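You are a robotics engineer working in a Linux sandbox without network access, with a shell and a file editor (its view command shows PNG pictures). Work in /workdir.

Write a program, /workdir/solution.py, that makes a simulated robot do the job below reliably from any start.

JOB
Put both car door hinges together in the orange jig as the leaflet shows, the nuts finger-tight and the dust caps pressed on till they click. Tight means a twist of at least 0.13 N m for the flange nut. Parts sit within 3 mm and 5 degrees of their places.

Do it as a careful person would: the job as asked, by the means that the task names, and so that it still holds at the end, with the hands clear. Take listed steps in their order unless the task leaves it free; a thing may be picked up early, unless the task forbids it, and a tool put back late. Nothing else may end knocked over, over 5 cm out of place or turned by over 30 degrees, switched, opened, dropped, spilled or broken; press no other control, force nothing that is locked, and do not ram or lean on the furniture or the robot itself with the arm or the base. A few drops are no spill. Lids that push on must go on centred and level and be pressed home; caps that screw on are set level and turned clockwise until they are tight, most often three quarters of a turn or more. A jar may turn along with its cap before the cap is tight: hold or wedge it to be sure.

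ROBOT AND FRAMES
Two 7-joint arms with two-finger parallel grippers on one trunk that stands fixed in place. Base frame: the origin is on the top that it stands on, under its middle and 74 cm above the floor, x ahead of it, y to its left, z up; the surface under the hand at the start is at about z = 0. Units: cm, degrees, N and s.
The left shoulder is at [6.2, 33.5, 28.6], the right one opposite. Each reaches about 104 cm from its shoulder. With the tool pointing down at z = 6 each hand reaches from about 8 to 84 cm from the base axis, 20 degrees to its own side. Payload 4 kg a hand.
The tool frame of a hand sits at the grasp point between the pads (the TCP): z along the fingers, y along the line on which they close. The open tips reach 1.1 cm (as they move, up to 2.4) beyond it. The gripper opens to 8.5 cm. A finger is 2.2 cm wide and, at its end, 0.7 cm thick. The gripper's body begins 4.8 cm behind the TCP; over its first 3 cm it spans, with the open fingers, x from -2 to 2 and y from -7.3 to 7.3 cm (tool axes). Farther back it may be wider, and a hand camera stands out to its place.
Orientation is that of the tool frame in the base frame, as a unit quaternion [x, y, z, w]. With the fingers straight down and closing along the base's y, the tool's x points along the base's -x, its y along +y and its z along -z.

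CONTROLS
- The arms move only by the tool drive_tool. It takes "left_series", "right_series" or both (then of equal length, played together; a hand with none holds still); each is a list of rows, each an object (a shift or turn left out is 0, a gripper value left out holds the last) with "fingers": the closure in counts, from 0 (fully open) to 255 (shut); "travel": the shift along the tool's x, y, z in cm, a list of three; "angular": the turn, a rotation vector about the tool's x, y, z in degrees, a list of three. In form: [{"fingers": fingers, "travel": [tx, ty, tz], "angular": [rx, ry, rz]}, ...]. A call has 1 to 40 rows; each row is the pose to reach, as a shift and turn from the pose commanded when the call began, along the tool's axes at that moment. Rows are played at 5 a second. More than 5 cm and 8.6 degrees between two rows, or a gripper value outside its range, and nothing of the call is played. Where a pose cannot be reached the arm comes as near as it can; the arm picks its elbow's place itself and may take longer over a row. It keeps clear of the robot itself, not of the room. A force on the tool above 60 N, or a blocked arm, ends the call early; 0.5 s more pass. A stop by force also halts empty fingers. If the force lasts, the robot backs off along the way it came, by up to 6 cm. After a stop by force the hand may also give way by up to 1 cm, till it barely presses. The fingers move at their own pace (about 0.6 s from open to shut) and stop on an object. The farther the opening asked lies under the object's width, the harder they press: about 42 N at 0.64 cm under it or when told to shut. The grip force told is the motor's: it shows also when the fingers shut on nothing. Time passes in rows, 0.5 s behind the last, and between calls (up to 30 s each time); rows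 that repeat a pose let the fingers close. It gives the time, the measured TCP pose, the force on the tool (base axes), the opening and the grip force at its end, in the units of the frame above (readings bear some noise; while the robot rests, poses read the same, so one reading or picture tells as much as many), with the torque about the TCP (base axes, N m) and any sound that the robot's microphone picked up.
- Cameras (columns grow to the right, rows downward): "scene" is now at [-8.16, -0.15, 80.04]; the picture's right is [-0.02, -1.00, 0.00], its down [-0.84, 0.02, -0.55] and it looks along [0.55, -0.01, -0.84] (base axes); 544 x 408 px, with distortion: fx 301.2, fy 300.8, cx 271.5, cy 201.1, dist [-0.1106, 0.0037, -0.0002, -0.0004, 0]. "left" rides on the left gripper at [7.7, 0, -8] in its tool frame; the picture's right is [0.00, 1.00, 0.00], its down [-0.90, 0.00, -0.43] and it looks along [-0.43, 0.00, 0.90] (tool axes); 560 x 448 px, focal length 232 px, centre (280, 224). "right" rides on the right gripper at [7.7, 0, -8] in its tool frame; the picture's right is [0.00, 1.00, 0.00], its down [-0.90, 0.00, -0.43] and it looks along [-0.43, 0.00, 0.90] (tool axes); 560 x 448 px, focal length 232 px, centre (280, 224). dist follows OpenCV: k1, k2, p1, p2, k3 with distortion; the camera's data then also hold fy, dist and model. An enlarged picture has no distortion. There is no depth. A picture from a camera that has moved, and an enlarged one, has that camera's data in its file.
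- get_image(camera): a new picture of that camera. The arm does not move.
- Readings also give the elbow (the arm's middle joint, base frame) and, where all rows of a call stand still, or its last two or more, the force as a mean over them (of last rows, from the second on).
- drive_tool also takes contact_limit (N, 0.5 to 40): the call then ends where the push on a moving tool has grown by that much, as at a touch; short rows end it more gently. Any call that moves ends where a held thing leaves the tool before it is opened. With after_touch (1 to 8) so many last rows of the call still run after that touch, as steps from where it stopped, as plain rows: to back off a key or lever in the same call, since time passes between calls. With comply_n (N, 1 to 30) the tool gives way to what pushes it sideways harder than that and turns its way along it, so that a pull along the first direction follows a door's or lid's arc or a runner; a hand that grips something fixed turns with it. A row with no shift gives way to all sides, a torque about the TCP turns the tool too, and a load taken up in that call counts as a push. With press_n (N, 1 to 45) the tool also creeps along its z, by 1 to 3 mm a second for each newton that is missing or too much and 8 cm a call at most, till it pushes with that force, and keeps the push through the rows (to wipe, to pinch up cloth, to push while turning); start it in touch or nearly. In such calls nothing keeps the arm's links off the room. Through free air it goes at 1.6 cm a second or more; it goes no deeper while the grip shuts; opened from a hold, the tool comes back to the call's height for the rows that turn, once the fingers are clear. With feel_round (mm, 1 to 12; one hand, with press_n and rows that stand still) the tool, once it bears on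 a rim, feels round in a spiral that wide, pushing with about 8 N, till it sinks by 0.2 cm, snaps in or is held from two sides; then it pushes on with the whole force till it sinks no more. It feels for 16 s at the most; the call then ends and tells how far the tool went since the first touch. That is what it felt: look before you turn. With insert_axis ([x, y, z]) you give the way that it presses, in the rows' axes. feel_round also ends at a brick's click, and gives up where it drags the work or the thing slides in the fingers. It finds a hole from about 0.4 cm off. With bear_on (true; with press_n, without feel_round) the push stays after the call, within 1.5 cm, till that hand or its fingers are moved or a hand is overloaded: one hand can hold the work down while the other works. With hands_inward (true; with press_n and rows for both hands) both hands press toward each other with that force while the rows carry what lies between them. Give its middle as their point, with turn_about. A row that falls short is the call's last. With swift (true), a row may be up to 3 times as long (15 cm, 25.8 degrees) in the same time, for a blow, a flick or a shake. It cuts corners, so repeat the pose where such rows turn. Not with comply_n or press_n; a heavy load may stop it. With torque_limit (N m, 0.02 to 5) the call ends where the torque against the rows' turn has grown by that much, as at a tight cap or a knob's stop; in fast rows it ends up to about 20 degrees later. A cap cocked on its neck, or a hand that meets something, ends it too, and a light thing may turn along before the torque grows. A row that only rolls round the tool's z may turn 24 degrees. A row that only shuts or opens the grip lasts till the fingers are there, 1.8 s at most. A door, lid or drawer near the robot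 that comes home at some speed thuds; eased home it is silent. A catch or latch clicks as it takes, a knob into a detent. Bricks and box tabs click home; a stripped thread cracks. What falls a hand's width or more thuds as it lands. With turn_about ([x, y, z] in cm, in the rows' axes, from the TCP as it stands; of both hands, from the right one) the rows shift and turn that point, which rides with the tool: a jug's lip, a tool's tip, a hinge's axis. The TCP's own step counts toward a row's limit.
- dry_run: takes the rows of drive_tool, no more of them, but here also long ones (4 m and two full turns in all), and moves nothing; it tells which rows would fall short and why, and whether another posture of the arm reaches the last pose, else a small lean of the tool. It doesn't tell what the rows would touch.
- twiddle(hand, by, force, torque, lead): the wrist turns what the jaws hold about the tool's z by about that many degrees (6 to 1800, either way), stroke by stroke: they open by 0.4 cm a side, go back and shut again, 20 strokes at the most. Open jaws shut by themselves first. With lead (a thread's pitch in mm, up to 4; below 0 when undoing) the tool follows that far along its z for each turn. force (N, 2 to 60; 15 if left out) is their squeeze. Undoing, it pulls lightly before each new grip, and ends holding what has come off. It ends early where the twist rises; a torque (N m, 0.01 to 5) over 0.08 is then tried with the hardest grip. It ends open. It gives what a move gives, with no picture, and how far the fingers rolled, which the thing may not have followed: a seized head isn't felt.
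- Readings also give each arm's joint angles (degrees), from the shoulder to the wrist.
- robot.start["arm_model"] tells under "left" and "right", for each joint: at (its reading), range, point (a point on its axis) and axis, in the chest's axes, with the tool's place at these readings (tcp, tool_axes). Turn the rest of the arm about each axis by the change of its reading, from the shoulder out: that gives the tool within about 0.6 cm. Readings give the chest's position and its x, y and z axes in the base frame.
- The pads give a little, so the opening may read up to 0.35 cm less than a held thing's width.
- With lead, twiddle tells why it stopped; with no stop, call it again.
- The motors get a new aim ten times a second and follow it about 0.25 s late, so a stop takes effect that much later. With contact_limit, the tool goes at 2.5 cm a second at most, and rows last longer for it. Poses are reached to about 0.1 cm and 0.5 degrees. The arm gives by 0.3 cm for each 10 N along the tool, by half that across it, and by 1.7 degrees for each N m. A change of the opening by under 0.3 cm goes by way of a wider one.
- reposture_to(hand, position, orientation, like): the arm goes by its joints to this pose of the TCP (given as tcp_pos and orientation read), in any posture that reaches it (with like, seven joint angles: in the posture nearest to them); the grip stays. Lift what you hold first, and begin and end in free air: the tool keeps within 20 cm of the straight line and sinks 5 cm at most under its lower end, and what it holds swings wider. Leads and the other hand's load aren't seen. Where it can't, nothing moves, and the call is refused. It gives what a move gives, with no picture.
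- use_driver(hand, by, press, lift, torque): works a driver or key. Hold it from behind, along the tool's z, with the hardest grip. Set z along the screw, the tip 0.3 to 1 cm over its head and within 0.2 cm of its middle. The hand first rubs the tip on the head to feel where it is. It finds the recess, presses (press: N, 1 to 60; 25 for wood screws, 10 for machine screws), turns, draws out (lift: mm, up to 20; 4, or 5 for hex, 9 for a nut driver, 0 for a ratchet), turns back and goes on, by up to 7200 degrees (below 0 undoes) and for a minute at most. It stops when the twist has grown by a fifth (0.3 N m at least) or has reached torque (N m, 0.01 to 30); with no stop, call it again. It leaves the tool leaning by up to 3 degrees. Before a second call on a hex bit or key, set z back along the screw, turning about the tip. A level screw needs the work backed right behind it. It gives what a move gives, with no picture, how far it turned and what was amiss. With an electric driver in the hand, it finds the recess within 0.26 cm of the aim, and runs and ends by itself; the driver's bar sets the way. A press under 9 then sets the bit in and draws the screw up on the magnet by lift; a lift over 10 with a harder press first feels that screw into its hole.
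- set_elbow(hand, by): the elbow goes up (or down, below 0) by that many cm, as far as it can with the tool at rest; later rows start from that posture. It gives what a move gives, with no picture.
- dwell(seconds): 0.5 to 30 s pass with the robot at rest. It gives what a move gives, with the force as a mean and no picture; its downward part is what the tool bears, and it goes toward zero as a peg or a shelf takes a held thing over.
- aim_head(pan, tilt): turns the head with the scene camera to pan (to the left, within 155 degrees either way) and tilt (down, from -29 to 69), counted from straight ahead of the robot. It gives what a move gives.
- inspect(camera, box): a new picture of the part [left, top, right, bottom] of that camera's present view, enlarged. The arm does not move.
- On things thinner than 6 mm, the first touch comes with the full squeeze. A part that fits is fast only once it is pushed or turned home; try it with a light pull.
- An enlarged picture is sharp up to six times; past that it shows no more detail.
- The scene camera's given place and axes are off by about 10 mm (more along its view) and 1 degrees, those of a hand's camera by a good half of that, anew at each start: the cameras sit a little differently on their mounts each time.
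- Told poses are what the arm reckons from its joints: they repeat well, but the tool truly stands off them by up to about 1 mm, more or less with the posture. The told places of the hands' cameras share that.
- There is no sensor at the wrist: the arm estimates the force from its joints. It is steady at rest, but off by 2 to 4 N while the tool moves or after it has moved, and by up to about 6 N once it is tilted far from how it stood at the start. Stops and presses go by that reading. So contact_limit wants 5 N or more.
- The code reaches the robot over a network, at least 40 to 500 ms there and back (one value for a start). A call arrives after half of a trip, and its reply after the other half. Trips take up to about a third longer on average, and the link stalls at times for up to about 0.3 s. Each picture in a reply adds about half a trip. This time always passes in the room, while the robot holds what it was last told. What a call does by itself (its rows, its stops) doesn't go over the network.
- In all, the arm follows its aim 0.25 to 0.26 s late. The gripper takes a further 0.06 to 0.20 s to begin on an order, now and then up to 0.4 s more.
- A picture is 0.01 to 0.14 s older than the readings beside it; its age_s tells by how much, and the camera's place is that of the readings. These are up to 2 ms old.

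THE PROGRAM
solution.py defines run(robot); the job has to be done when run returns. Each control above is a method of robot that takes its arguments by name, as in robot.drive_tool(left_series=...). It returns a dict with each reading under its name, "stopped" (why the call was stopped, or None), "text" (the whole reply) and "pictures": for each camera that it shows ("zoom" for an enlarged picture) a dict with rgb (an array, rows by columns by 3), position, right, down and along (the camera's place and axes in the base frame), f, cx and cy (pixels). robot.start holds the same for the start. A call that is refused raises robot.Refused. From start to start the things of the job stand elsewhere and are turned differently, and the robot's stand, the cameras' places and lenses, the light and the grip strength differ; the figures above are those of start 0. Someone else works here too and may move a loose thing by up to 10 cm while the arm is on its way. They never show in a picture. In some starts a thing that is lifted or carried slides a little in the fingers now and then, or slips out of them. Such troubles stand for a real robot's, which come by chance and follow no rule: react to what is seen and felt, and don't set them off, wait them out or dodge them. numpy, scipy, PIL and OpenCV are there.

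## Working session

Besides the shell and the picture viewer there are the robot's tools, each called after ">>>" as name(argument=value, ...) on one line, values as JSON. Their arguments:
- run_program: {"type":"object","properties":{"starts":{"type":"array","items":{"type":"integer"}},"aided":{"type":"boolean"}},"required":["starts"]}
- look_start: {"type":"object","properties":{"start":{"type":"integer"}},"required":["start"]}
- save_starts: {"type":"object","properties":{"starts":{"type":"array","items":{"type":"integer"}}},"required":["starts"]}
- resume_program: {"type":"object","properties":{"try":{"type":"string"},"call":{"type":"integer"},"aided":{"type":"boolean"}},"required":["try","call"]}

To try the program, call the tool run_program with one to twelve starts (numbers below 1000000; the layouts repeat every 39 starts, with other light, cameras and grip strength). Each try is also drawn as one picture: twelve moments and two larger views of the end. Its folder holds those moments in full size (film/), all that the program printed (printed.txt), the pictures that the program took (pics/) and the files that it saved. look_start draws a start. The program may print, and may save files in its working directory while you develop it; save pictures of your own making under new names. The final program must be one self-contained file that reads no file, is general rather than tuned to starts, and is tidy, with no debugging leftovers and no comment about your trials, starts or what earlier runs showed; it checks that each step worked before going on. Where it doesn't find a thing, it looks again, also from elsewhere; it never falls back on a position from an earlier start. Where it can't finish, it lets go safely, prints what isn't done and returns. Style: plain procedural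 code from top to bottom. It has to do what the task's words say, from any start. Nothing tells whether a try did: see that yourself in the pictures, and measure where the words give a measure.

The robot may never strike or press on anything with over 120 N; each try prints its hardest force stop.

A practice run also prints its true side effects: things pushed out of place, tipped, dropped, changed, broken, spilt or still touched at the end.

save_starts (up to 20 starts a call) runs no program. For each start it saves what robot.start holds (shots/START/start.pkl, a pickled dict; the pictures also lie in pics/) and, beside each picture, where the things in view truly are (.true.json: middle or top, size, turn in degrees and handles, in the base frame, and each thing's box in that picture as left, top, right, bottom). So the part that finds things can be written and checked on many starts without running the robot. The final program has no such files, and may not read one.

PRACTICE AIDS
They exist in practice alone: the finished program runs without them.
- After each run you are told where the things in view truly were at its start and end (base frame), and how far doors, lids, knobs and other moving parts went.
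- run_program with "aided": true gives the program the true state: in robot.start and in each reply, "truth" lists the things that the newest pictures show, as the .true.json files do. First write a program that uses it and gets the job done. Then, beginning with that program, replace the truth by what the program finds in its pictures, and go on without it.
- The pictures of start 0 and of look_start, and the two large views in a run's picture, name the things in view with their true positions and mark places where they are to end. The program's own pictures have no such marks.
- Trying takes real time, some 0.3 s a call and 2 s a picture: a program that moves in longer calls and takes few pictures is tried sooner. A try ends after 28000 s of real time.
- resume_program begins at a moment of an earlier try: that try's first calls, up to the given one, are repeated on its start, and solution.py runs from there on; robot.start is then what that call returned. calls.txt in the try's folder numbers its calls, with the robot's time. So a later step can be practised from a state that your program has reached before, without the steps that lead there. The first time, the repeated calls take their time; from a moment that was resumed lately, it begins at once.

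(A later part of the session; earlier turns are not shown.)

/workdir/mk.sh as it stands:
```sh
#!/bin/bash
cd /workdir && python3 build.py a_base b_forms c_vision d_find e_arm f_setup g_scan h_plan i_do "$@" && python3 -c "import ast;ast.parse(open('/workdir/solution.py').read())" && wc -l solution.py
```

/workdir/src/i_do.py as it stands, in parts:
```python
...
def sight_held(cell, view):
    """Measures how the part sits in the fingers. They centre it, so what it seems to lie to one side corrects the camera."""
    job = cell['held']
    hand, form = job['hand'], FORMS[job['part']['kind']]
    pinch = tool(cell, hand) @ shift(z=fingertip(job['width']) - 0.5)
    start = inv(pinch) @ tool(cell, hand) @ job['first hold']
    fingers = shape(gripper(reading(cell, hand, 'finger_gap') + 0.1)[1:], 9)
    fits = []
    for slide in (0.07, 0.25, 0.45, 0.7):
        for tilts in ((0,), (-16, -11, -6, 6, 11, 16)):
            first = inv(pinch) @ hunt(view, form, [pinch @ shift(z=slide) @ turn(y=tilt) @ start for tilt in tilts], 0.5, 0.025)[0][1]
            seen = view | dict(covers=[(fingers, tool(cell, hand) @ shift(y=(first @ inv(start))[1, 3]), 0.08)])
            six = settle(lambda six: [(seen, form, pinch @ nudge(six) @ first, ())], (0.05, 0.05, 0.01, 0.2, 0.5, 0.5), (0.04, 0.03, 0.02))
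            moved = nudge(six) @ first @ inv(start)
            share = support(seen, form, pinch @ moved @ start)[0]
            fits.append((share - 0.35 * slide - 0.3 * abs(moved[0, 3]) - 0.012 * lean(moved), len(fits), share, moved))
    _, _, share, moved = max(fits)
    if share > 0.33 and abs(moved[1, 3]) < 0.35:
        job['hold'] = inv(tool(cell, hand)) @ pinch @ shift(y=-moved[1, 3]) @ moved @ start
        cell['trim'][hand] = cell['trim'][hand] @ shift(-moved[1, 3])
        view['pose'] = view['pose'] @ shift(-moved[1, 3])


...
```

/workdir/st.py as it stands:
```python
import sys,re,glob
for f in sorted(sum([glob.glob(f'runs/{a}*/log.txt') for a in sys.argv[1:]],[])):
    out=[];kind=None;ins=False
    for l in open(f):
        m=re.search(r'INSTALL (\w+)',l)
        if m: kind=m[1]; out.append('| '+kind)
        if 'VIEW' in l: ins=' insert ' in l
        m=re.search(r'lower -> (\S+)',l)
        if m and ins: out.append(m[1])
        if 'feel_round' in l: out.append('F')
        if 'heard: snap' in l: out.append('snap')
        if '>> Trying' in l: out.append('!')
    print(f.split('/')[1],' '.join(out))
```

>>> run_program(starts=[212,195,192,204])

```text
start 212: the program ran to its end; ended at 855 s after 334 calls; force stops 0; side effects: none; picture: runs/024_start212/film.png
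truly, at the start (base frame, cm): body leaf middle [19.4, 20.9, 2.2], turned -69.0 degrees; blue dotted door leaf middle [42.5, 21.0, 2.0], turned -23.0 degrees; flanged bush middle [26.6, 25.0, 2.0], turned 93.0 degrees; flanged bush middle [26.9, 19.6, 2.0], turned 93.0 degrees; body leaf middle [40.2, -36.9, 2.2], turned 2.0 degrees; yellow dotted door leaf middle [42.9, -0.7, 2.0], turned 57.0 degrees; flanged bush middle [20.8, -26.7, 2.0], turned 112.0 degrees; flanged bush middle [22.8, -31.7, 2.0], turned 112.0 degrees; flange nut middle [25.0, 37.6, 0.5], turned 139.0 degrees; dust cap middle [37.1, 8.1, 0.8], turned 68.0 degrees; flange nut middle [42.6, -14.7, 0.5], turned -136.0 degrees; dust cap middle [23.5, -6.0, 1.8], turned -178.0 degrees; leaflet middle [61.1, 1.8, 13.3], turned -94.0 degrees; peg board middle [29.5, 22.4, 1.1], turned -87.0 degrees; peg board middle [24.3, -28.2, 1.1], turned -68.0 degrees
truly, at the end (base frame, cm): body leaf middle [29.4, 5.1, 4.4], turned -90.0 degrees; blue dotted door leaf middle [27.2, 6.5, 5.6], turned -90.0 degrees; body leaf middle [29.4, -5.0, 4.4], turned -90.0 degrees; yellow dotted door leaf middle [27.2, -6.4, 5.6], turned -90.0 degrees; flanged bush middle [28.8, -5.0, 4.9], turned 75.0 degrees; dust cap middle [28.8, 5.1, 6.5], turned 68.0 degrees; flange nut middle [28.8, 5.1, 5.9], turned -137.0 degrees; dust cap middle [28.8, -5.0, 6.5], turned -147.0 degrees
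850 Both hinges are together.
end 854.7 real 1182

start 195: the program ran to its end; ended at 840 s after 334 calls; force stops 0; side effects: none; picture: runs/024_start195/film.png
truly, at the start (base frame, cm): body leaf middle [48.5, -21.6, 2.2], turned -96.0 degrees; blue dotted door leaf middle [33.8, 4.0, 2.0], turned -73.0 degrees; flanged bush middle [29.0, -21.1, 2.0], turned -144.0 degrees; flanged bush middle [33.3, -18.0, 2.0], turned -144.0 degrees; body leaf middle [89.5, -17.9, 2.2], turned -69.0 degrees; yellow dotted door leaf middle [73.2, -14.3, 2.0], turned 143.0 degrees; flanged bush middle [77.3, -0.4, 2.0], turned 160.0 degrees; flanged bush middle [82.4, -2.2, 2.0], turned 160.0 degrees; flange nut middle [30.7, -4.4, 0.5], turned 50.0 degrees; dust cap middle [12.2, 11.1, 0.8], turned -127.0 degrees; flange nut middle [71.1, 3.2, 0.5], turned -123.0 degrees; dust cap middle [51.5, 2.5, 0.8], turned 71.0 degrees; peg board middle [29.6, -17.4, 1.1], turned 36.0 degrees; leaflet middle [64.6, 21.0, 13.3], turned 2.0 degrees
truly, at the end (base frame, cm): body leaf middle [50.0, -5.5, 4.4], turned 0.0 degrees; blue dotted door leaf middle [48.6, -7.7, 5.6], turned 0.0 degrees; flanged bush middle [50.0, -6.2, 3.7], turned -122.0 degrees; flanged bush middle [50.0, -6.2, 4.9], turned -151.0 degrees; body leaf middle [60.0, -5.5, 4.4], turned 0.0 degrees; yellow dotted door leaf middle [61.5, -7.7, 5.6], turned 1.0 degrees; flanged bush middle [60.0, -6.2, 3.7], turned 180.0 degrees; flanged bush middle [60.0, -6.2, 4.9], turned -165.0 degrees; flange nut middle [50.0, -6.2, 5.9], turned -3.0 degrees; dust cap middle [60.0, -6.2, 6.5], turned 128.0 degrees; flange nut middle [60.0, -6.2, 5.9], turned -167.0 degrees; dust cap middle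 [50.0, -6.2, 6.5], turned 72.0 degrees
835 Both hinges are together.
end 839.5 real 1208

start 192: the program ran to its end; ended at 966 s after 373 calls; force stops 0; side effects: none; picture: runs/024_start192/film.png
truly, at the start (base frame, cm): body leaf middle [38.0, 12.1, 2.2], turned 178.0 degrees; blue dotted door leaf middle [12.3, 4.1, 2.0], turned 76.0 degrees; flanged bush middle [23.9, 41.5, 2.0], turned 52.0 degrees; flanged bush middle [20.6, 37.3, 2.0], turned 52.0 degrees; body leaf middle [11.8, -16.9, 2.2], turned 24.0 degrees; yellow dotted door leaf middle [9.7, 14.2, 2.0], turned -16.0 degrees; flanged bush middle [23.8, -12.8, 2.0], turned 71.0 degrees; flanged bush middle [22.0, -17.9, 2.0], turned 71.0 degrees; flange nut middle [21.0, 19.4, 0.5], turned -147.0 degrees; dust cap middle [33.2, 0.9, 0.8], turned 102.0 degrees; flange nut middle [41.7, -24.2, 0.5], turned -1.0 degrees; dust cap middle [30.4, -30.2, 0.8], turned -100.0 degrees; leaflet middle [56.5, 1.8, 13.3], turned -98.0 degrees; peg board middle [24.4, 37.7, 1.1], turned -128.0 degrees; peg board middle [25.5, -16.2, 1.1], turned -109.0 degrees
truly, at the end (base frame, cm): body leaf middle [24.4, 10.0, 4.4], turned -90.0 degrees; blue dotted door leaf middle [22.2, 11.4, 5.6], turned -89.0 degrees; flanged bush middle [23.8, 10.0, 4.9], turned 60.0 degrees; body leaf middle [24.4, 0.0, 4.4], turned -90.0 degrees; yellow dotted door leaf middle [22.3, -1.4, 5.6], turned -89.0 degrees; flanged bush middle [23.8, 0.0, 4.9], turned 76.0 degrees; dust cap middle [23.8, 10.0, 6.5], turned 87.0 degrees; dust cap middle [23.8, 0.0, 6.5], turned -85.0 degrees
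961 Both hinges are together.
end 966.4 real 1365

start 204: the program ran to its end; ended at 909 s after 366 calls; force stops 0; side effects: none; picture: runs/024_start204/film.png
truly, at the start (base frame, cm): body leaf middle [72.7, -14.7, 2.2], turned 176.0 degrees; blue dotted door leaf middle [47.2, 17.6, 2.0], turned 96.0 degrees; flanged bush middle [79.6, 14.8, 2.0], turned 34.0 degrees; flanged bush middle [75.1, 11.8, 2.0], turned 34.0 degrees; body leaf middle [38.9, 18.0, 2.2], turned 70.0 degrees; yellow dotted door leaf middle [36.9, -2.3, 2.0], turned -18.0 degrees; flanged bush middle [30.1, 13.1, 2.0], turned -2.0 degrees; flanged bush middle [24.7, 13.3, 2.0], turned -2.0 degrees; flange nut middle [63.5, -7.7, 0.5], turned -54.0 degrees; dust cap middle [82.4, 21.5, 0.8], turned -117.0 degrees; flange nut middle [30.0, 20.0, 0.5], turned -132.0 degrees; dust cap middle [28.1, 0.4, 0.8], turned 108.0 degrees; leaflet middle [45.2, -25.8, 13.3], turned -173.0 degrees; peg board middle [27.3, 10.5, 1.1], turned 178.0 degrees
truly, at the end (base frame, cm): body leaf middle [50.0, 5.6, 4.4], turned -180.0 degrees; blue dotted door leaf middle [61.5, 7.8, 5.6], turned 180.0 degrees; flanged bush middle [60.0, 6.2, 3.7], turned -16.0 degrees; flanged bush middle [60.0, 6.2, 4.9], turned 39.0 degrees; body leaf middle [60.0, 5.6, 4.4], turned -180.0 degrees; yellow dotted door leaf middle [48.6, 7.8, 5.6], turned -179.0 degrees; flanged bush middle [50.0, 6.2, 3.7], turned -59.0 degrees; flanged bush middle [50.0, 6.2, 4.9], turned 32.0 degrees; flange nut middle [60.0, 6.2, 5.9], turned -32.0 degrees; dust cap middle [60.0, 6.2, 6.5], turned -136.0 degrees; flange nut middle [50.0, 6.2, 5.9], turned -138.0 degrees; dust cap middle [50.0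, 6.2, 6.5], turned 108.0 degrees
267 Trying anew: stopped in row 2 (left hand): the held thing left the tool; the commanded pose is now the measured one.
905 Both hinges are together.
end 909.4 real 1289
```

View /workdir/runs/024_start192/film.png

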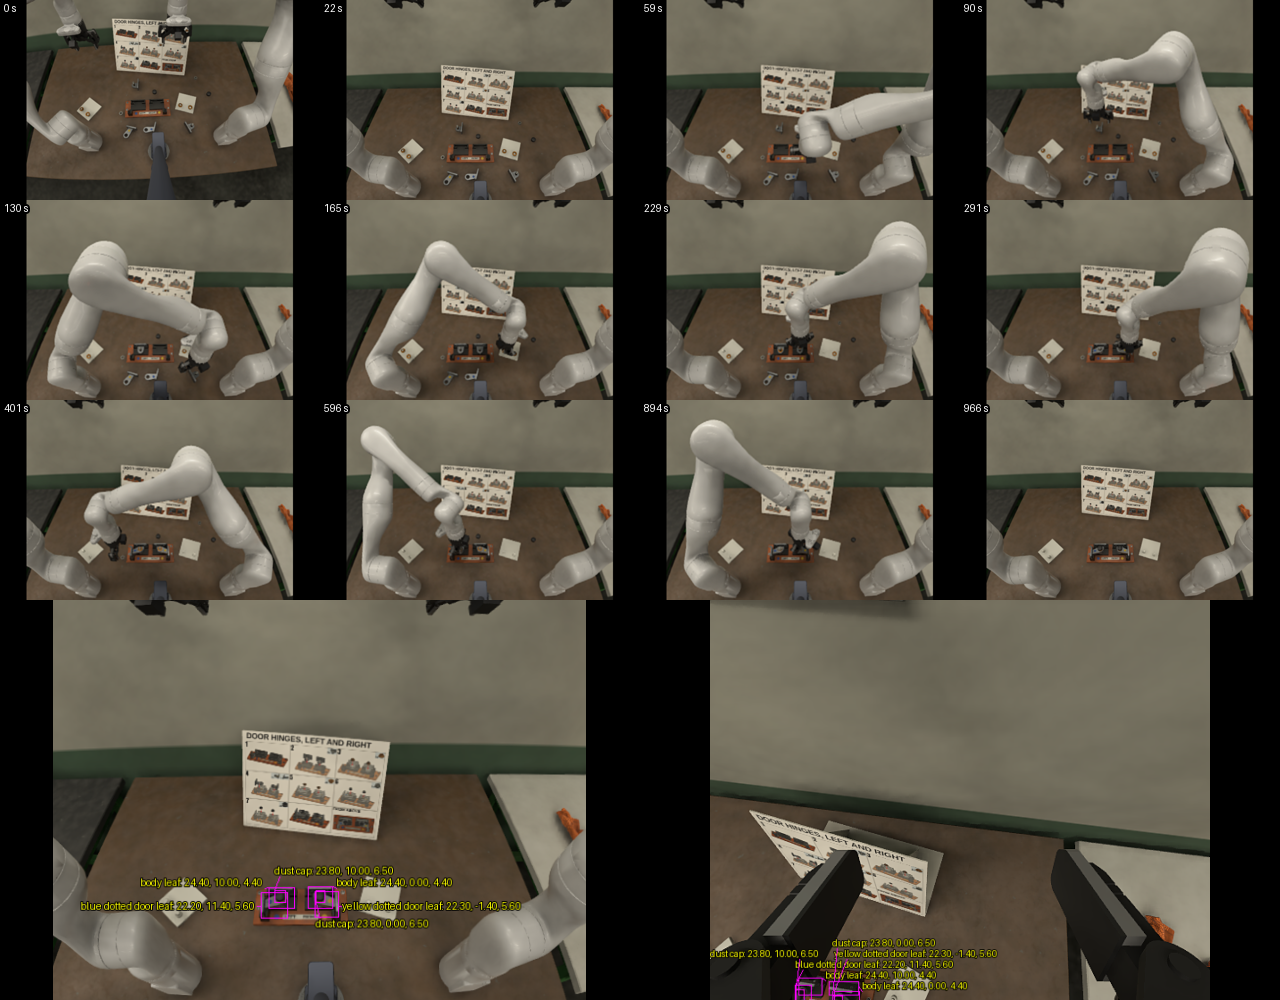

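```bash
cd /workdir; python3 st.py 024; grep -h "twidd" runs/024*/log.txt | sed 's/J \[[^]]*\]//' | cut -c1-330 | head -14; grep -c "dry" runs/024*/log.txt
```

```text
024_start192 | body 0.07 | body 0.08 | bush 0.08 | bush 0.04 | blue 0.0 | yellow 0.04 | bush 0.19 | bush 0.23 | nut 0.13 | nut 0.13 | cap 0.38 0.04 snap | cap 0.33 -0.0 snap
024_start195 | body 0.05 | body 0.08 | bush 0.07 | bush 0.07 | blue 0.03 | yellow 0.09 | bush 0.14 | bush 0.16 | nut 0.13 | nut 0.15 | cap -0.04 snap | cap 0.26 -0.04 snap
024_start204 | body 0.14 | body 0.05 | bush 0.05 | bush 0.08 | blue 0.08 | yellow ! 0.09 | bush 0.17 | bush 0.18 | nut 0.07 | nut 0.12 | cap 0.01 snap | cap -0.02 snap
024_start212 | body 0.15 | body 0.09 | bush 0.09 | bush 0.05 | blue 0.03 | yellow 0.15 | bush 0.2 | bush 0.16 | nut 0.15 | nut 0.1 | cap -0.05 snap | cap -0.0 snap
 688 524.5 twidd l 0 {'by': 1800, 'force': 15, 'torque': 0.2, 'lead': 1.5} [23.74, 10.05, 8.95] F [-1.0, 1.0, -1.0] g 2.64   fingers rolled: 860.0 | strokes: 6
 794 595.9 twidd l 0 {'by': 1800, 'force': 15, 'torque': 0.2, 'lead': 1.5} [23.73, 10.01, 8.68] F [-1.0, 2.0, -1.0] g 2.59   fingers rolled: 900.0 | strokes: 6
 864 645.1 twidd l 0 {'by': 1800, 'force': 15, 'torque': 0.2, 'lead': 1.5} [23.77, 10.09, 8.45] F [1.0, 0.0, 0.0] g 2.59  STOP the twist at the wrist rose to the torque asked for fingers rolled: 400.0 | strokes: 5
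1076 777.6 twidd l 0 {'by': 1800, 'force': 15, 'torque': 0.2, 'lead': 1.5} [23.77, 0.03, 8.86] F [-0.0, 1.0, 0.0] g 2.59   fingers rolled: 900.0 | strokes: 6
1176 847.0 twidd l 0 {'by': 1800, 'force': 15, 'torque': 0.2, 'lead': 1.5} [23.74, 0.01, 8.61] F [1.0, 3.0, -1.0] g 2.59   fingers rolled: 900.0 | strokes: 6
1257 894.3 twidd l 0 {'by': 1800, 'force': 15, 'torque': 0.2, 'lead': 1.5} [23.73, -0.02, 8.48] F [-0.0, 3.0, -0.0] g 2.59  STOP the twist at the wrist rose to the torque asked for fingers rolled: 373.0 | strokes: 5
 584 426.0 twidd r 0 {'by': 1800, 'force': 15, 'torque': 0.2, 'lead': 1.5} [49.9, -6.16, 9.0] F [1.0, -0.0, -1.0] g 2.58   fingers rolled: 930.0 | strokes: 6
 685 488.4 twidd r 0 {'by': 1800, 'force': 15, 'torque': 0.2, 'lead': 1.5} [49.96, -6.17, 8.67] F [1.0, -1.0, 0.0] g 2.58   fingers rolled: 720.0 | strokes: 5
 775 539.9 twidd r 0 {'by': 1800, 'force': 15, 'torque': 0.2, 'lead': 1.5} [49.96, -6.18, 8.49] F [0.0, -0.0, -0.0] g 2.58  STOP the twist at the wrist rose to the torque asked for fingers rolled: 502.0 | strokes: 5
 938 651.9 twidd r 0 {'by': 1800, 'force': 15, 'torque': 0.2, 'lead': 1.5} [59.97, -6.13, 8.86] F [1.0, -0.0, -0.0] g 2.58   fingers rolled: 880.0 | strokes: 6
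1047 722.0 twidd r 0 {'by': 1800, 'force': 15, 'torque': 0.2, 'lead': 1.5} [59.91, -6.14, 8.55] F [0.0, -1.0, -0.0] g 2.58   fingers rolled: 900.0 | strokes: 6
1119 769.8 twidd r 0 {'by': 1800, 'force': 15, 'torque': 0.2, 'lead': 1.5} [59.92, -6.14, 8.5] F [1.0, -0.0, -1.0] g 2.58  STOP the twist at the wrist rose to the torque asked for fingers rolled: 373.0 | strokes: 5
 635 482.3 twidd l 0 {'by': 1800, 'force': 15, 'torque': 0.2, 'lead': 1.5} [60.03, 6.23, 8.72] F [1.0, -1.0, -1.0] g 2.6   fingers rolled: 1010.0 | strokes: 6
 758 553.2 twidd l 0 {'by': 1800, 'force': 15, 'torque': 0.2, 'lead': 1.5} [59.94, 6.32, 8.53] F [1.0, -0.0, -1.0] g 2.6   fingers rolled: 900.0 | strokes: 6
runs/024_start192/log.txt:0
runs/024_start195/log.txt:0
runs/024_start204/log.txt:0
runs/024_start212/log.txt:0
```

```bash
cd /workdir && sed -i 's/for slide in (0.07, 0.25, 0.45, 0.7):/for slide in (0.02, 0.22, 0.45, 0.7):/' src/i_do.py && ./mk.sh x_dev
```

```text
1847 solution.py
```

>>> run_program(starts=[244,268,256,263,261,267,271,262,235,246,248,264])

```text
start 244: the program ran to its end; ended at 975 s after 390 calls; force stops 0; side effects: none; picture: runs/025_start244/film.png
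truly, at the start (base frame, cm): body leaf middle [92.6, 20.1, 2.2], turned 46.0 degrees; blue dotted door leaf middle [70.6, -5.1, 2.0], turned -68.0 degrees; flanged bush middle [74.3, 16.4, 2.0], turned 5.0 degrees; body leaf middle [26.7, 22.7, 2.2], turned 44.0 degrees; yellow dotted door leaf middle [55.9, -5.4, 2.0], turned 7.0 degrees; flanged bush middle [36.6, -2.5, 2.0], turned 3.0 degrees; flanged bush middle [31.2, -2.8, 2.0], turned 3.0 degrees; flange nut middle [82.5, -0.9, 0.5], turned -53.0 degrees; dust cap middle [70.3, 3.7, 0.8], turned -11.0 degrees; flange nut middle [43.0, 23.1, 0.5], turned -4.0 degrees; dust cap middle [21.5, 4.0, 0.8], turned 107.0 degrees; leaflet middle [50.3, -27.4, 13.3], turned -179.0 degrees; peg board middle [34.0, -5.3, 1.1], turned -177.0 degrees; peg board middle [77.2, 13.9, 1.1], turned -175.0 degrees
truly, at the end (base frame, cm): body leaf middle [60.0, 5.5, 4.4], turned -180.0 degrees; blue dotted door leaf middle [61.4, 7.7, 5.6], turned 180.0 degrees; flanged bush middle [60.0, 6.2, 4.9], turned -42.0 degrees; body leaf middle [50.0, 5.5, 4.4], turned 180.0 degrees; yellow dotted door leaf middle [48.6, 7.7, 5.6], turned -180.0 degrees; flanged bush middle [50.0, 6.2, 4.9], turned 45.0 degrees; flange nut middle [60.0, 6.2, 5.9], turned -151.0 degrees; dust cap middle [60.0, 6.2, 6.5], turned -41.0 degrees; flange nut middle [50.0, 6.2, 5.9], turned -17.0 degrees; dust cap middle [50.0, 6.2, 6.5], turned 165.0 degrees
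172 Trying anew: stopped in row 1 (left hand): the held thing left the tool; the commanded pose is now the measured one.
970 Both hinges are together.
end 974.8 real 1507

start 268: the program ran to its end; ended at 925 s after 372 calls; force stops 0; side effects: none; picture: runs/025_start268/film.png
truly, at the start (base frame, cm): body leaf middle [47.8, 9.4, 2.2], turned 170.0 degrees; blue dotted door leaf middle [38.9, 3.4, 2.0], turned 82.0 degrees; flanged bush middle [18.9, -20.1, 2.0], turned 167.0 degrees; flanged bush middle [24.2, -21.3, 2.0], turned 167.0 degrees; body leaf middle [52.1, -21.7, 2.2], turned 62.0 degrees; yellow dotted door leaf middle [61.7, 2.9, 2.0], turned -156.0 degrees; flanged bush middle [80.1, -9.5, 2.0], turned -175.0 degrees; flanged bush middle [85.5, -9.1, 2.0], turned -175.0 degrees; flange nut middle [38.8, 9.4, 0.5], turned -92.0 degrees; dust cap middle [30.9, 15.5, 0.8], turned 15.0 degrees; flange nut middle [91.1, -11.0, 0.5], turned -81.0 degrees; dust cap middle [73.2, -15.7, 0.8], turned -78.0 degrees; leaflet middle [61.4, 25.2, 13.3], turned 3.0 degrees; peg board middle [22.1, -18.1, 1.1], turned -13.0 degrees
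truly, at the end (base frame, cm): body leaf middle [60.0, -5.6, 4.4], turned 0.0 degrees; blue dotted door leaf middle [48.6, -7.8, 5.6], turned 1.0 degrees; flanged bush middle [60.0, -6.2, 4.9], turned -152.0 degrees; flanged bush middle [50.0, -6.2, 3.7], turned -150.0 degrees; body leaf middle [50.0, -5.6, 4.4], turned 0.0 degrees; yellow dotted door leaf middle [61.4, -7.7, 5.6], turned 1.0 degrees; flanged bush middle [60.0, -6.2, 3.7], turned -164.0 degrees; flanged bush middle [50.0, -6.2, 4.9], turned -162.0 degrees; flange nut middle [50.0, -6.2, 5.9], turned -137.0 degrees; dust cap middle [60.0, -6.2, 6.5], turned -45.0 degrees; flange nut middle [60.0, -6.2, 5.9], turned -122.0 degrees; dust cap middle [50.0, -6.2, 6.5], turned -63.0 degrees
73 Trying anew: the fingers closed to 0.0 cm on the body.
921 Both hinges are together.
end 925.0 real 1444

start 256: the program ran to its end; ended at 683 s after 261 calls; force stops 0; side effects: none; picture: runs/025_start256/film.png
truly, at the start (base frame, cm): body leaf middle [46.4, 29.1, 2.2], turned 5.0 degrees; blue dotted door leaf middle [23.9, 15.1, 2.0], turned 88.0 degrees; flanged bush middle [31.9, 30.8, 2.0], turned 81.0 degrees; flanged bush middle [31.1, 25.4, 2.0], turned 81.0 degrees; body leaf middle [20.7, -23.7, 2.2], turned -21.0 degrees; yellow dotted door leaf middle [39.4, -17.1, 2.0], turned 59.0 degrees; flanged bush middle [36.0, -34.5, 2.0], turned 105.0 degrees; flanged bush middle [37.5, -39.7, 2.0], turned 105.0 degrees; flange nut middle [11.5, 26.6, 0.5], turned 172.0 degrees; dust cap middle [41.4, -2.7, 0.8], turned -154.0 degrees; flange nut middle [24.5, -3.1, 1.5], turned 37.0 degrees; dust cap middle [37.0, -9.3, 0.8], turned -68.0 degrees; leaflet middle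 [62.3, -8.0, 13.3], turned -95.0 degrees; peg board middle [34.2, 27.7, 1.1], turned -99.0 degrees; peg board middle [39.4, -36.4, 1.1], turned -75.0 degrees
truly, at the end (base frame, cm): body leaf middle [29.5, -10.0, 4.4], turned -90.0 degrees; blue dotted door leaf middle [27.2, 1.5, 5.6], turned -89.0 degrees; flanged bush middle [28.8, 0.0, 3.7], turned 0.0 degrees; flanged bush middle [28.8, 0.0, 4.9], turned 17.0 degrees; body leaf middle [29.5, 0.0, 4.4], turned -90.0 degrees; yellow dotted door leaf middle [27.3, -11.5, 5.6], turned -90.0 degrees; flanged bush middle [28.8, -10.0, 4.9], turned 105.0 degrees; flange nut middle [11.5, 26.6, 0.5], turned 172.0 degrees; dust cap middle [41.4, -2.7, 0.8], turned -154.0 degrees; flange nut middle [28.8, 0.0, 5.9], turned 25.0 degrees; dust cap middle [37.0, -9.3, 0.8], turned -68.0 degrees
648 Trying anew: no grasp of the nut held up to a second look.
648 Trying anew: no grasp of the nut held up to a second look.
648 Trying anew: no grasp of the nut held up to a second look.
648 Trying anew: no grasp of the nut held up to a second look.
648 Trying anew: no grasp of the nut held up to a second look.
648 Trying anew: no grasp of the nut held up to a second look.
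648 Trying anew: no grasp of the nut held up to a second look.
648 Trying anew: no grasp of the nut held up to a second look.
648 Trying anew: no grasp of the nut held up to a second look.
648 Trying anew: no grasp of the nut held up to a second look.
648 Trying anew: no grasp of the nut held up to a second look.
648 Trying anew: no grasp of the nut held up to a second look.
648 Stopped: the nut could not be fitted. Not done: right flange nut, left dust cap, right dust cap
end 682.9 real 1166

start 263: the program ran to its end; ended at 1050 s after 538 calls; force stops 0; side effects: none; picture: runs/025_start263/film.png
truly, at the start (base frame, cm): body leaf middle [18.2, 21.9, 2.2], turned 174.0 degrees; blue dotted door leaf middle [52.2, 18.9, 2.0], turned 42.0 degrees; flanged bush middle [28.7, 26.9, 2.0], turned 95.0 degrees; flanged bush middle [29.2, 21.5, 2.0], turned 95.0 degrees; body leaf middle [19.1, -5.1, 2.2], turned 98.0 degrees; yellow dotted door leaf middle [51.8, -41.7, 2.0], turned 130.0 degrees; flanged bush middle [16.1, -26.6, 2.0], turned 97.0 degrees; flanged bush middle [16.8, -32.0, 2.0], turned 97.0 degrees; flange nut middle [14.4, 35.9, 0.5], turned -179.0 degrees; dust cap middle [27.9, 11.2, 1.8], turned -131.0 degrees; flange nut middle [36.5, -5.2, 0.5], turned -17.0 degrees; dust cap middle [34.6, -45.2, 0.8], turned -78.0 degrees; leaflet middle [51.9, -11.8, 13.3], turned -88.0 degrees; peg board middle [31.6, 24.4, 1.1], turned -85.0 degrees; peg board middle [19.1, -29.0, 1.1], turned -83.0 degrees
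truly, at the end (base frame, cm): body leaf middle [29.5, 5.0, 4.4], turned -90.0 degrees; blue dotted door leaf middle [52.2, 18.9, 2.0], turned 42.0 degrees; flanged bush middle [28.7, 26.9, 2.0], turned 95.0 degrees; flanged bush middle [29.2, 21.5, 2.0], turned 95.0 degrees; body leaf middle [25.6, 1.7, 2.9], turned 133.0 degrees; yellow dotted door leaf middle [51.8, -41.7, 2.0], turned 130.0 degrees; flanged bush middle [16.1, -26.6, 2.0], turned 97.0 degrees; flanged bush middle [16.8, -32.0, 2.0], turned 97.0 degrees; flange nut middle [14.4, 35.9, 0.5], turned -179.0 degrees; dust cap middle [9.5, 14.1, 0.8], turned -132.0 degrees; flange nut middle [36.5, -5.2, 0.5], turned -17.0 degrees; dust cap middle [34.6, -45.2, 0.8], turned -78.0 degrees
143 Trying anew: stopped in row 12 (right hand): the held thing left the tool; the commanded pose is now the measured one.
184 Trying anew: the body is not where it was.
259 Trying anew: the body is not where it was.
362 Trying anew: the body is not where it was.
447 Trying anew: the body is not where it was.
548 Trying anew: the right arm fell short.
658 Trying anew: the body is not where it was.
706 Trying anew: the body is not where it was.
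830 Trying anew: no body was found.
957 Trying anew: no body was found.
1018 Trying anew: there is no way to grasp the body.
1026 Trying anew: there is no way to grasp the body.
1032 Trying anew: there is no way to grasp the body.
1041 Trying anew: there is no way to grasp the body.
1041 Stopped: the body could not be fitted. Not done: right body leaf, left lower bush, right lower bush, left door leaf, right door leaf, left upper bush, right upper bush, left flange nut, right flange nut, left dust cap, right dust cap
end 1049.5 real 1388

start 261: the program ran to its end; ended at 341 s after 181 calls; force stops 0; side effects: none; picture: runs/025_start261/film.png
truly, at the start (base frame, cm): body leaf middle [38.0, -2.8, 2.2], turned -48.0 degrees; blue dotted door leaf middle [17.2, 36.2, 2.0], turned 99.0 degrees; flanged bush middle [19.0, 25.3, 2.0], turned 80.0 degrees; flanged bush middle [18.0, 20.0, 2.0], turned 80.0 degrees; body leaf middle [15.8, -35.5, 2.2], turned -99.0 degrees; yellow dotted door leaf middle [43.8, -40.4, 2.0], turned -82.0 degrees; flanged bush middle [25.7, -24.6, 2.0], turned 112.0 degrees; flanged bush middle [27.7, -29.6, 2.0], turned 112.0 degrees; flange nut middle [41.6, 31.1, 0.5], turned 62.0 degrees; dust cap middle [43.2, 36.1, 0.8], turned 65.0 degrees; flange nut middle [11.3, -24.9, 0.5], turned -120.0 degrees; dust cap middle [19.2, -5.4, 0.8], turned -95.0 degrees; leaflet middle [56.1, -6.4, 13.3], turned -97.0 degrees; peg board middle [21.2, 22.2, 1.1], turned -100.0 degrees; peg board middle [29.2, -26.1, 1.1], turned -68.0 degrees
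truly, at the end (base frame, cm): body leaf middle [29.4, 5.0, 4.4], turned -90.0 degrees; blue dotted door leaf middle [17.2, 36.2, 2.0], turned 99.0 degrees; flanged bush middle [19.0, 25.3, 2.0], turned 80.0 degrees; flanged bush middle [18.0, 20.0, 2.0], turned 80.0 degrees; body leaf middle [15.8, -35.5, 2.2], turned -99.0 degrees; yellow dotted door leaf middle [43.8, -40.4, 2.0], turned -82.0 degrees; flanged bush middle [25.7, -24.6, 2.0], turned 112.0 degrees; flanged bush middle [27.7, -29.6, 2.0], turned 112.0 degrees; flange nut middle [41.6, 31.1, 0.5], turned 62.0 degrees; dust cap middle [43.2, 36.1, 0.8], turned 65.0 degrees; flange nut middle [11.3, -24.9, 0.5], turned -120.0 degrees; dust cap middle [19.2, -5.4, 0.8], turned -95.0 degrees
100 Trying anew: stopped in row 7 (right hand): the held thing left the tool; the commanded pose is now the measured one.
147 Trying anew: the body is not where it was.
164 Trying anew: the body is not where it was.
181 Trying anew: the body is not where it was.
198 Trying anew: the body is not where it was.
213 Trying anew: the body is not where it was.
229 Trying anew: the body is not where it was.
245 Trying anew: the body is not where it was.
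261 Trying anew: the body is not where it was.
276 Trying anew: the body is not where it was.
292 Trying anew: the body is not where it was.
307 Trying anew: the body is not where it was.
323 Trying anew: the body is not where it was.
330 Stopped: the body could not be fitted. Not done: right body leaf, left lower bush, right lower bush, left door leaf, right door leaf, left upper bush, right upper bush, left flange nut, right flange nut, left dust cap, right dust cap
end 340.9 real 579

start 267: the program ran to its end; ended at 1049 s after 384 calls; force stops 0; side effects: none; picture: runs/025_start267/film.png
truly, at the start (base frame, cm): body leaf middle [32.4, 20.5, 2.2], turned 102.0 degrees; blue dotted door leaf middle [40.0, -7.9, 2.0], turned -55.0 degrees; flanged bush middle [16.5, 35.8, 2.0], turned 93.0 degrees; flanged bush middle [16.8, 30.4, 2.0], turned 93.0 degrees; body leaf middle [38.4, -17.2, 2.2], turned -155.0 degrees; yellow dotted door leaf middle [34.7, -46.4, 2.0], turned 4.0 degrees; flanged bush middle [33.0, -28.2, 2.0], turned 86.0 degrees; flanged bush middle [32.6, -33.6, 2.0], turned 86.0 degrees; flange nut middle [25.3, 16.9, 0.5], turned 176.0 degrees; dust cap middle [16.9, -3.8, 0.8], turned -120.0 degrees; flange nut middle [12.0, 0.5, 0.5], turned -6.0 degrees; dust cap middle [44.8, -30.0, 0.8], turned -88.0 degrees; leaflet middle [61.3, -0.5, 13.3], turned -92.0 degrees; peg board middle [35.5, -31.1, 1.1], turned -94.0 degrees; peg board middle [19.4, 33.3, 1.1], turned -87.0 degrees
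truly, at the end (base frame, cm): body leaf middle [29.4, 5.0, 4.4], turned -90.0 degrees; blue dotted door leaf middle [27.3, 6.4, 5.6], turned -91.0 degrees; flanged bush middle [28.8, 4.9, 4.9], turned 92.0 degrees; body leaf middle [29.5, -5.0, 4.4], turned -90.0 degrees; yellow dotted door leaf middle [27.3, -6.4, 5.6], turned -89.0 degrees; flanged bush middle [28.8, -5.0, 4.9], turned 88.0 degrees; flange nut middle [28.8, 5.0, 5.9], turned 130.0 degrees; dust cap middle [28.8, 5.0, 6.5], turned -105.0 degrees; dust cap middle [28.8, -5.0, 6.5], turned 150.0 degrees
1044 Both hinges are together.
end 1049.3 real 1536

start 271: the program ran to its end; ended at 1101 s after 381 calls; force stops 0; side effects: none; picture: runs/025_start271/film.png
truly, at the start (base frame, cm): body leaf middle [3.1, 13.5, 2.2], turned 85.0 degrees; blue dotted door leaf middle [39.2, 33.8, 2.0], turned -109.0 degrees; flanged bush middle [15.8, 33.9, 2.0], turned 117.0 degrees; flanged bush middle [18.3, 29.1, 2.0], turned 117.0 degrees; body leaf middle [31.0, 10.7, 2.2], turned 85.0 degrees; yellow dotted door leaf middle [37.4, -11.6, 2.0], turned 139.0 degrees; flanged bush middle [21.6, -21.0, 2.0], turned 107.0 degrees; flanged bush middle [23.2, -26.2, 2.0], turned 107.0 degrees; flange nut middle [14.7, 2.1, 0.5], turned 116.0 degrees; dust cap middle [11.7, 11.8, 0.8], turned 103.0 degrees; flange nut middle [7.5, -19.6, 0.5], turned 43.0 degrees; dust cap middle [32.4, -4.6, 0.8], turned 42.0 degrees; leaflet middle [54.8, 7.8, 13.3], turned -89.0 degrees; peg board middle [24.9, -22.8, 1.1], turned -73.0 degrees; peg board middle [19.4, 32.8, 1.1], turned -63.0 degrees
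truly, at the end (base frame, cm): body leaf middle [24.4, -5.0, 4.4], turned -89.0 degrees; blue dotted door leaf middle [22.2, 6.5, 5.6], turned -89.0 degrees; flanged bush middle [23.8, -5.0, 4.9], turned 82.0 degrees; body leaf middle [24.4, 5.0, 4.4], turned -90.0 degrees; yellow dotted door leaf middle [22.3, -6.5, 5.6], turned -90.0 degrees; dust cap middle [23.8, 5.0, 6.5], turned 74.0 degrees; dust cap middle [23.8, -5.0, 6.5], turned 2.0 degrees
698 Trying anew: the nut is not where it was.
1095 Both hinges are together.
end 1100.9 real 1585

start 262: the program ran to its end; ended at 970 s after 362 calls; force stops 0; side effects: none; picture: runs/025_start262/film.png
truly, at the start (base frame, cm): body leaf middle [9.1, 22.4, 2.2], turned 32.0 degrees; blue dotted door leaf middle [40.9, 6.5, 2.0], turned 141.0 degrees; flanged bush middle [20.7, 35.7, 2.0], turned 86.0 degrees; flanged bush middle [20.3, 30.3, 2.0], turned 86.0 degrees; body leaf middle [10.5, -13.7, 2.2], turned -75.0 degrees; yellow dotted door leaf middle [16.9, -4.4, 2.0], turned 9.0 degrees; flanged bush middle [30.4, -30.6, 2.0], turned 120.0 degrees; flanged bush middle [33.1, -35.3, 2.0], turned 120.0 degrees; flange nut middle [24.6, 12.9, 1.0], turned -164.0 degrees; dust cap middle [23.6, 23.9, 0.8], turned 37.0 degrees; flange nut middle [11.5, -21.3, 0.5], turned 48.0 degrees; dust cap middle [45.0, -2.6, 0.8], turned -25.0 degrees; peg board middle [23.2, 32.8, 1.1], turned -94.0 degrees; leaflet middle [58.2, 10.9, 13.3], turned -90.0 degrees
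truly, at the end (base frame, cm): body leaf middle [29.4, -5.0, 4.4], turned -90.0 degrees; blue dotted door leaf middle [27.2, 6.4, 5.6], turned -90.0 degrees; flanged bush middle [28.8, 5.0, 3.7], turned 28.0 degrees; flanged bush middle [28.8, 5.0, 4.9], turned 30.0 degrees; body leaf middle [29.4, 5.0, 4.4], turned -89.0 degrees; yellow dotted door leaf middle [27.2, -6.4, 5.6], turned -90.0 degrees; flanged bush middle [28.8, -5.0, 4.9], turned -135.0 degrees; flange nut middle [28.8, 5.0, 5.9], turned 149.0 degrees; dust cap middle [28.8, -5.0, 6.5], turned 52.0 degrees; dust cap middle [28.8, 5.0, 6.5], turned 4.0 degrees
964 Both hinges are together.
end 969.6 real 1386

start 235: the program ran to its end; ended at 886 s after 357 calls; force stops 0; side effects: none; picture: runs/025_start235/film.png
truly, at the start (base frame, cm): body leaf middle [18.3, 14.5, 2.2], turned -147.0 degrees; blue dotted door leaf middle [41.4, -4.0, 2.0], turned -42.0 degrees; flanged bush middle [31.0, 35.6, 2.0], turned 107.0 degrees; flanged bush middle [32.6, 30.4, 2.0], turned 107.0 degrees; body leaf middle [53.9, -32.8, 2.2], turned 91.0 degrees; yellow dotted door leaf middle [39.5, -19.0, 2.0], turned -178.0 degrees; flanged bush middle [19.1, -22.8, 2.0], turned 60.0 degrees; flanged bush middle [16.4, -27.5, 2.0], turned 60.0 degrees; flange nut middle [32.0, 13.2, 0.5], turned 65.0 degrees; dust cap middle [25.5, -0.7, 1.8], turned -161.0 degrees; flange nut middle [16.1, -6.5, 0.5], turned 175.0 degrees; dust cap middle [36.2, -30.2, 0.8], turned 19.0 degrees; leaflet middle [60.6, -3.9, 13.3], turned -98.0 degrees; peg board middle [34.3, 33.8, 1.1], turned -73.0 degrees; peg board middle [20.1, -26.5, 1.1], turned -120.0 degrees
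truly, at the end (base frame, cm): body leaf middle [29.5, 5.0, 4.4], turned -90.0 degrees; blue dotted door leaf middle [27.3, 6.5, 5.6], turned -89.0 degrees; flanged bush middle [28.8, -4.9, 3.7], turned 104.0 degrees; flanged bush middle [28.8, 5.0, 4.9], turned 93.0 degrees; body leaf middle [29.5, -4.9, 4.4], turned -90.0 degrees; yellow dotted door leaf middle [27.3, -6.4, 5.6], turned -89.0 degrees; flanged bush middle [28.8, -4.9, 4.9], turned 48.0 degrees; flange nut middle [28.8, -4.9, 5.9], turned -1.0 degrees; dust cap middle [28.8, 5.0, 6.5], turned 139.0 degrees; dust cap middle [28.8, -4.9, 6.5], turned 49.0 degrees
882 Both hinges are together.
end 886.3 real 1338

start 246: the program ran to its end; ended at 872 s after 377 calls; force stops 0; side effects: none; picture: runs/025_start246/film.png
truly, at the start (base frame, cm): body leaf middle [11.7, 6.0, 2.2], turned 130.0 degrees; blue dotted door leaf middle [34.1, 21.6, 2.0], turned 86.0 degrees; flanged bush middle [25.5, 35.3, 2.0], turned 104.0 degrees; flanged bush middle [26.8, 30.0, 2.0], turned 104.0 degrees; body leaf middle [17.2, -4.9, 2.2], turned -161.0 degrees; yellow dotted door leaf middle [39.7, 0.2, 2.0], turned -90.0 degrees; flanged bush middle [23.1, -24.6, 2.0], turned 58.0 degrees; flanged bush middle [20.3, -29.2, 2.0], turned 58.0 degrees; flange nut middle [19.6, 18.0, 0.5], turned 109.0 degrees; dust cap middle [32.6, 11.3, 1.8], turned -117.0 degrees; flange nut middle [39.5, -13.7, 0.5], turned 14.0 degrees; dust cap middle [37.7, -35.9, 0.8], turned 168.0 degrees; leaflet middle [63.7, -1.4, 13.3], turned -93.0 degrees; peg board middle [28.8, 33.3, 1.1], turned -76.0 degrees; peg board middle [24.0, -28.3, 1.1], turned -122.0 degrees
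truly, at the end (base frame, cm): body leaf middle [29.4, -5.0, 4.4], turned -90.0 degrees; blue dotted door leaf middle [27.2, 6.4, 5.6], turned -90.0 degrees; body leaf middle [29.4, 5.0, 4.4], turned -90.0 degrees; yellow dotted door leaf middle [27.2, -6.4, 5.6], turned -90.0 degrees; flanged bush middle [28.8, -5.0, 4.9], turned 105.0 degrees; dust cap middle [28.8, 5.0, 6.5], turned 145.0 degrees; dust cap middle [28.8, -5.0, 6.5], turned -147.0 degrees
782 Trying anew: the cap does not go in.
803 Trying anew: stopped in row 7 (right hand): the held thing left the tool; the commanded pose is now the measured one.
866 Both hinges are together.
end 871.6 real 1377

start 248: the program ran to its end; ended at 1020 s after 386 calls; force stops 0; side effects: none; picture: runs/025_start248/film.png
truly, at the start (base frame, cm): body leaf middle [30.2, 55.0, 2.2], turned 79.0 degrees; blue dotted door leaf middle [19.0, 33.5, 2.0], turned 50.0 degrees; flanged bush middle [39.8, 43.4, 2.0], turned 74.0 degrees; flanged bush middle [38.3, 38.2, 2.0], turned 74.0 degrees; body leaf middle [19.3, -25.3, 2.2], turned 99.0 degrees; yellow dotted door leaf middle [37.5, -6.1, 2.0], turned -170.0 degrees; flanged bush middle [29.3, -17.6, 2.0], turned 99.0 degrees; flanged bush middle [30.2, -23.0, 2.0], turned 99.0 degrees; flange nut middle [27.7, 44.4, 0.5], turned 167.0 degrees; dust cap middle [45.2, 24.1, 0.8], turned -13.0 degrees; flange nut middle [15.6, -17.0, 0.5], turned -2.0 degrees; dust cap middle [44.7, -12.3, 0.8], turned 14.0 degrees; leaflet middle [62.0, -2.8, 13.3], turned -79.0 degrees; peg board middle [41.6, 40.0, 1.1], turned -106.0 degrees; peg board middle [32.4, -19.9, 1.1], turned -81.0 degrees
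truly, at the end (base frame, cm): body leaf middle [29.5, 15.0, 4.4], turned -90.0 degrees; blue dotted door leaf middle [27.3, 16.5, 5.6], turned -89.0 degrees; flanged bush middle [28.8, 15.0, 3.7], turned -31.0 degrees; flanged bush middle [28.8, 15.0, 4.9], turned -14.0 degrees; body leaf middle [29.5, 5.0, 4.4], turned -90.0 degrees; yellow dotted door leaf middle [27.3, 3.6, 5.6], turned -89.0 degrees; flanged bush middle [28.8, 5.0, 4.9], turned 164.0 degrees; flange nut middle [28.8, 15.0, 5.9], turned -168.0 degrees; dust cap middle [28.8, 5.0, 6.5], turned 127.0 degrees; dust cap middle [28.8, 15.0, 6.5], turned 14.0 degrees
871 Trying anew: stopped in row 8 (left hand): the held thing left the tool; the commanded pose is now the measured one.
1014 Both hinges are together.
end 1020.0 real 1447

start 264: the program ran to its end; ended at 907 s after 345 calls; force stops 0; side effects: none; picture: runs/025_start264/film.png
truly, at the start (base frame, cm): body leaf middle [14.3, 0.9, 2.2], turned 55.0 degrees; blue dotted door leaf middle [35.9, 18.4, 2.0], turned 114.0 degrees; flanged bush middle [23.7, 33.5, 2.0], turned 121.0 degrees; flanged bush middle [26.5, 28.9, 2.0], turned 121.0 degrees; body leaf middle [24.4, -21.2, 2.2], turned 34.0 degrees; yellow dotted door leaf middle [43.5, 3.3, 2.0], turned -164.0 degrees; flanged bush middle [20.8, -30.5, 2.0], turned 65.0 degrees; flanged bush middle [18.5, -35.4, 2.0], turned 65.0 degrees; flange nut middle [26.2, 19.6, 0.5], turned 173.0 degrees; dust cap middle [48.8, 22.6, 0.8], turned 139.0 degrees; flange nut middle [41.2, -19.3, 0.5], turned -172.0 degrees; dust cap middle [39.3, -24.3, 0.8], turned 11.0 degrees; leaflet middle [62.5, -4.4, 13.3], turned -97.0 degrees; peg board middle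 [27.4, 32.6, 1.1], turned -59.0 degrees
truly, at the end (base frame, cm): body leaf middle [29.4, 5.0, 4.4], turned -90.0 degrees; blue dotted door leaf middle [27.2, 6.4, 5.6], turned -91.0 degrees; flanged bush middle [28.8, 5.0, 4.9], turned 122.0 degrees; body leaf middle [29.5, -4.9, 4.4], turned -90.0 degrees; yellow dotted door leaf middle [27.3, -6.4, 5.6], turned -90.0 degrees; flanged bush middle [28.8, -4.9, 4.9], turned 55.0 degrees; flange nut middle [28.8, 5.0, 5.9], turned 164.0 degrees; dust cap middle [28.8, 5.0, 6.5], turned 141.0 degrees; dust cap middle [28.8, -4.9, 6.5], turned 40.0 degrees
281 Trying anew: the fingers closed to 0.0 cm on the yellow.
902 Both hinges are together.
end 907.1 real 1326
```

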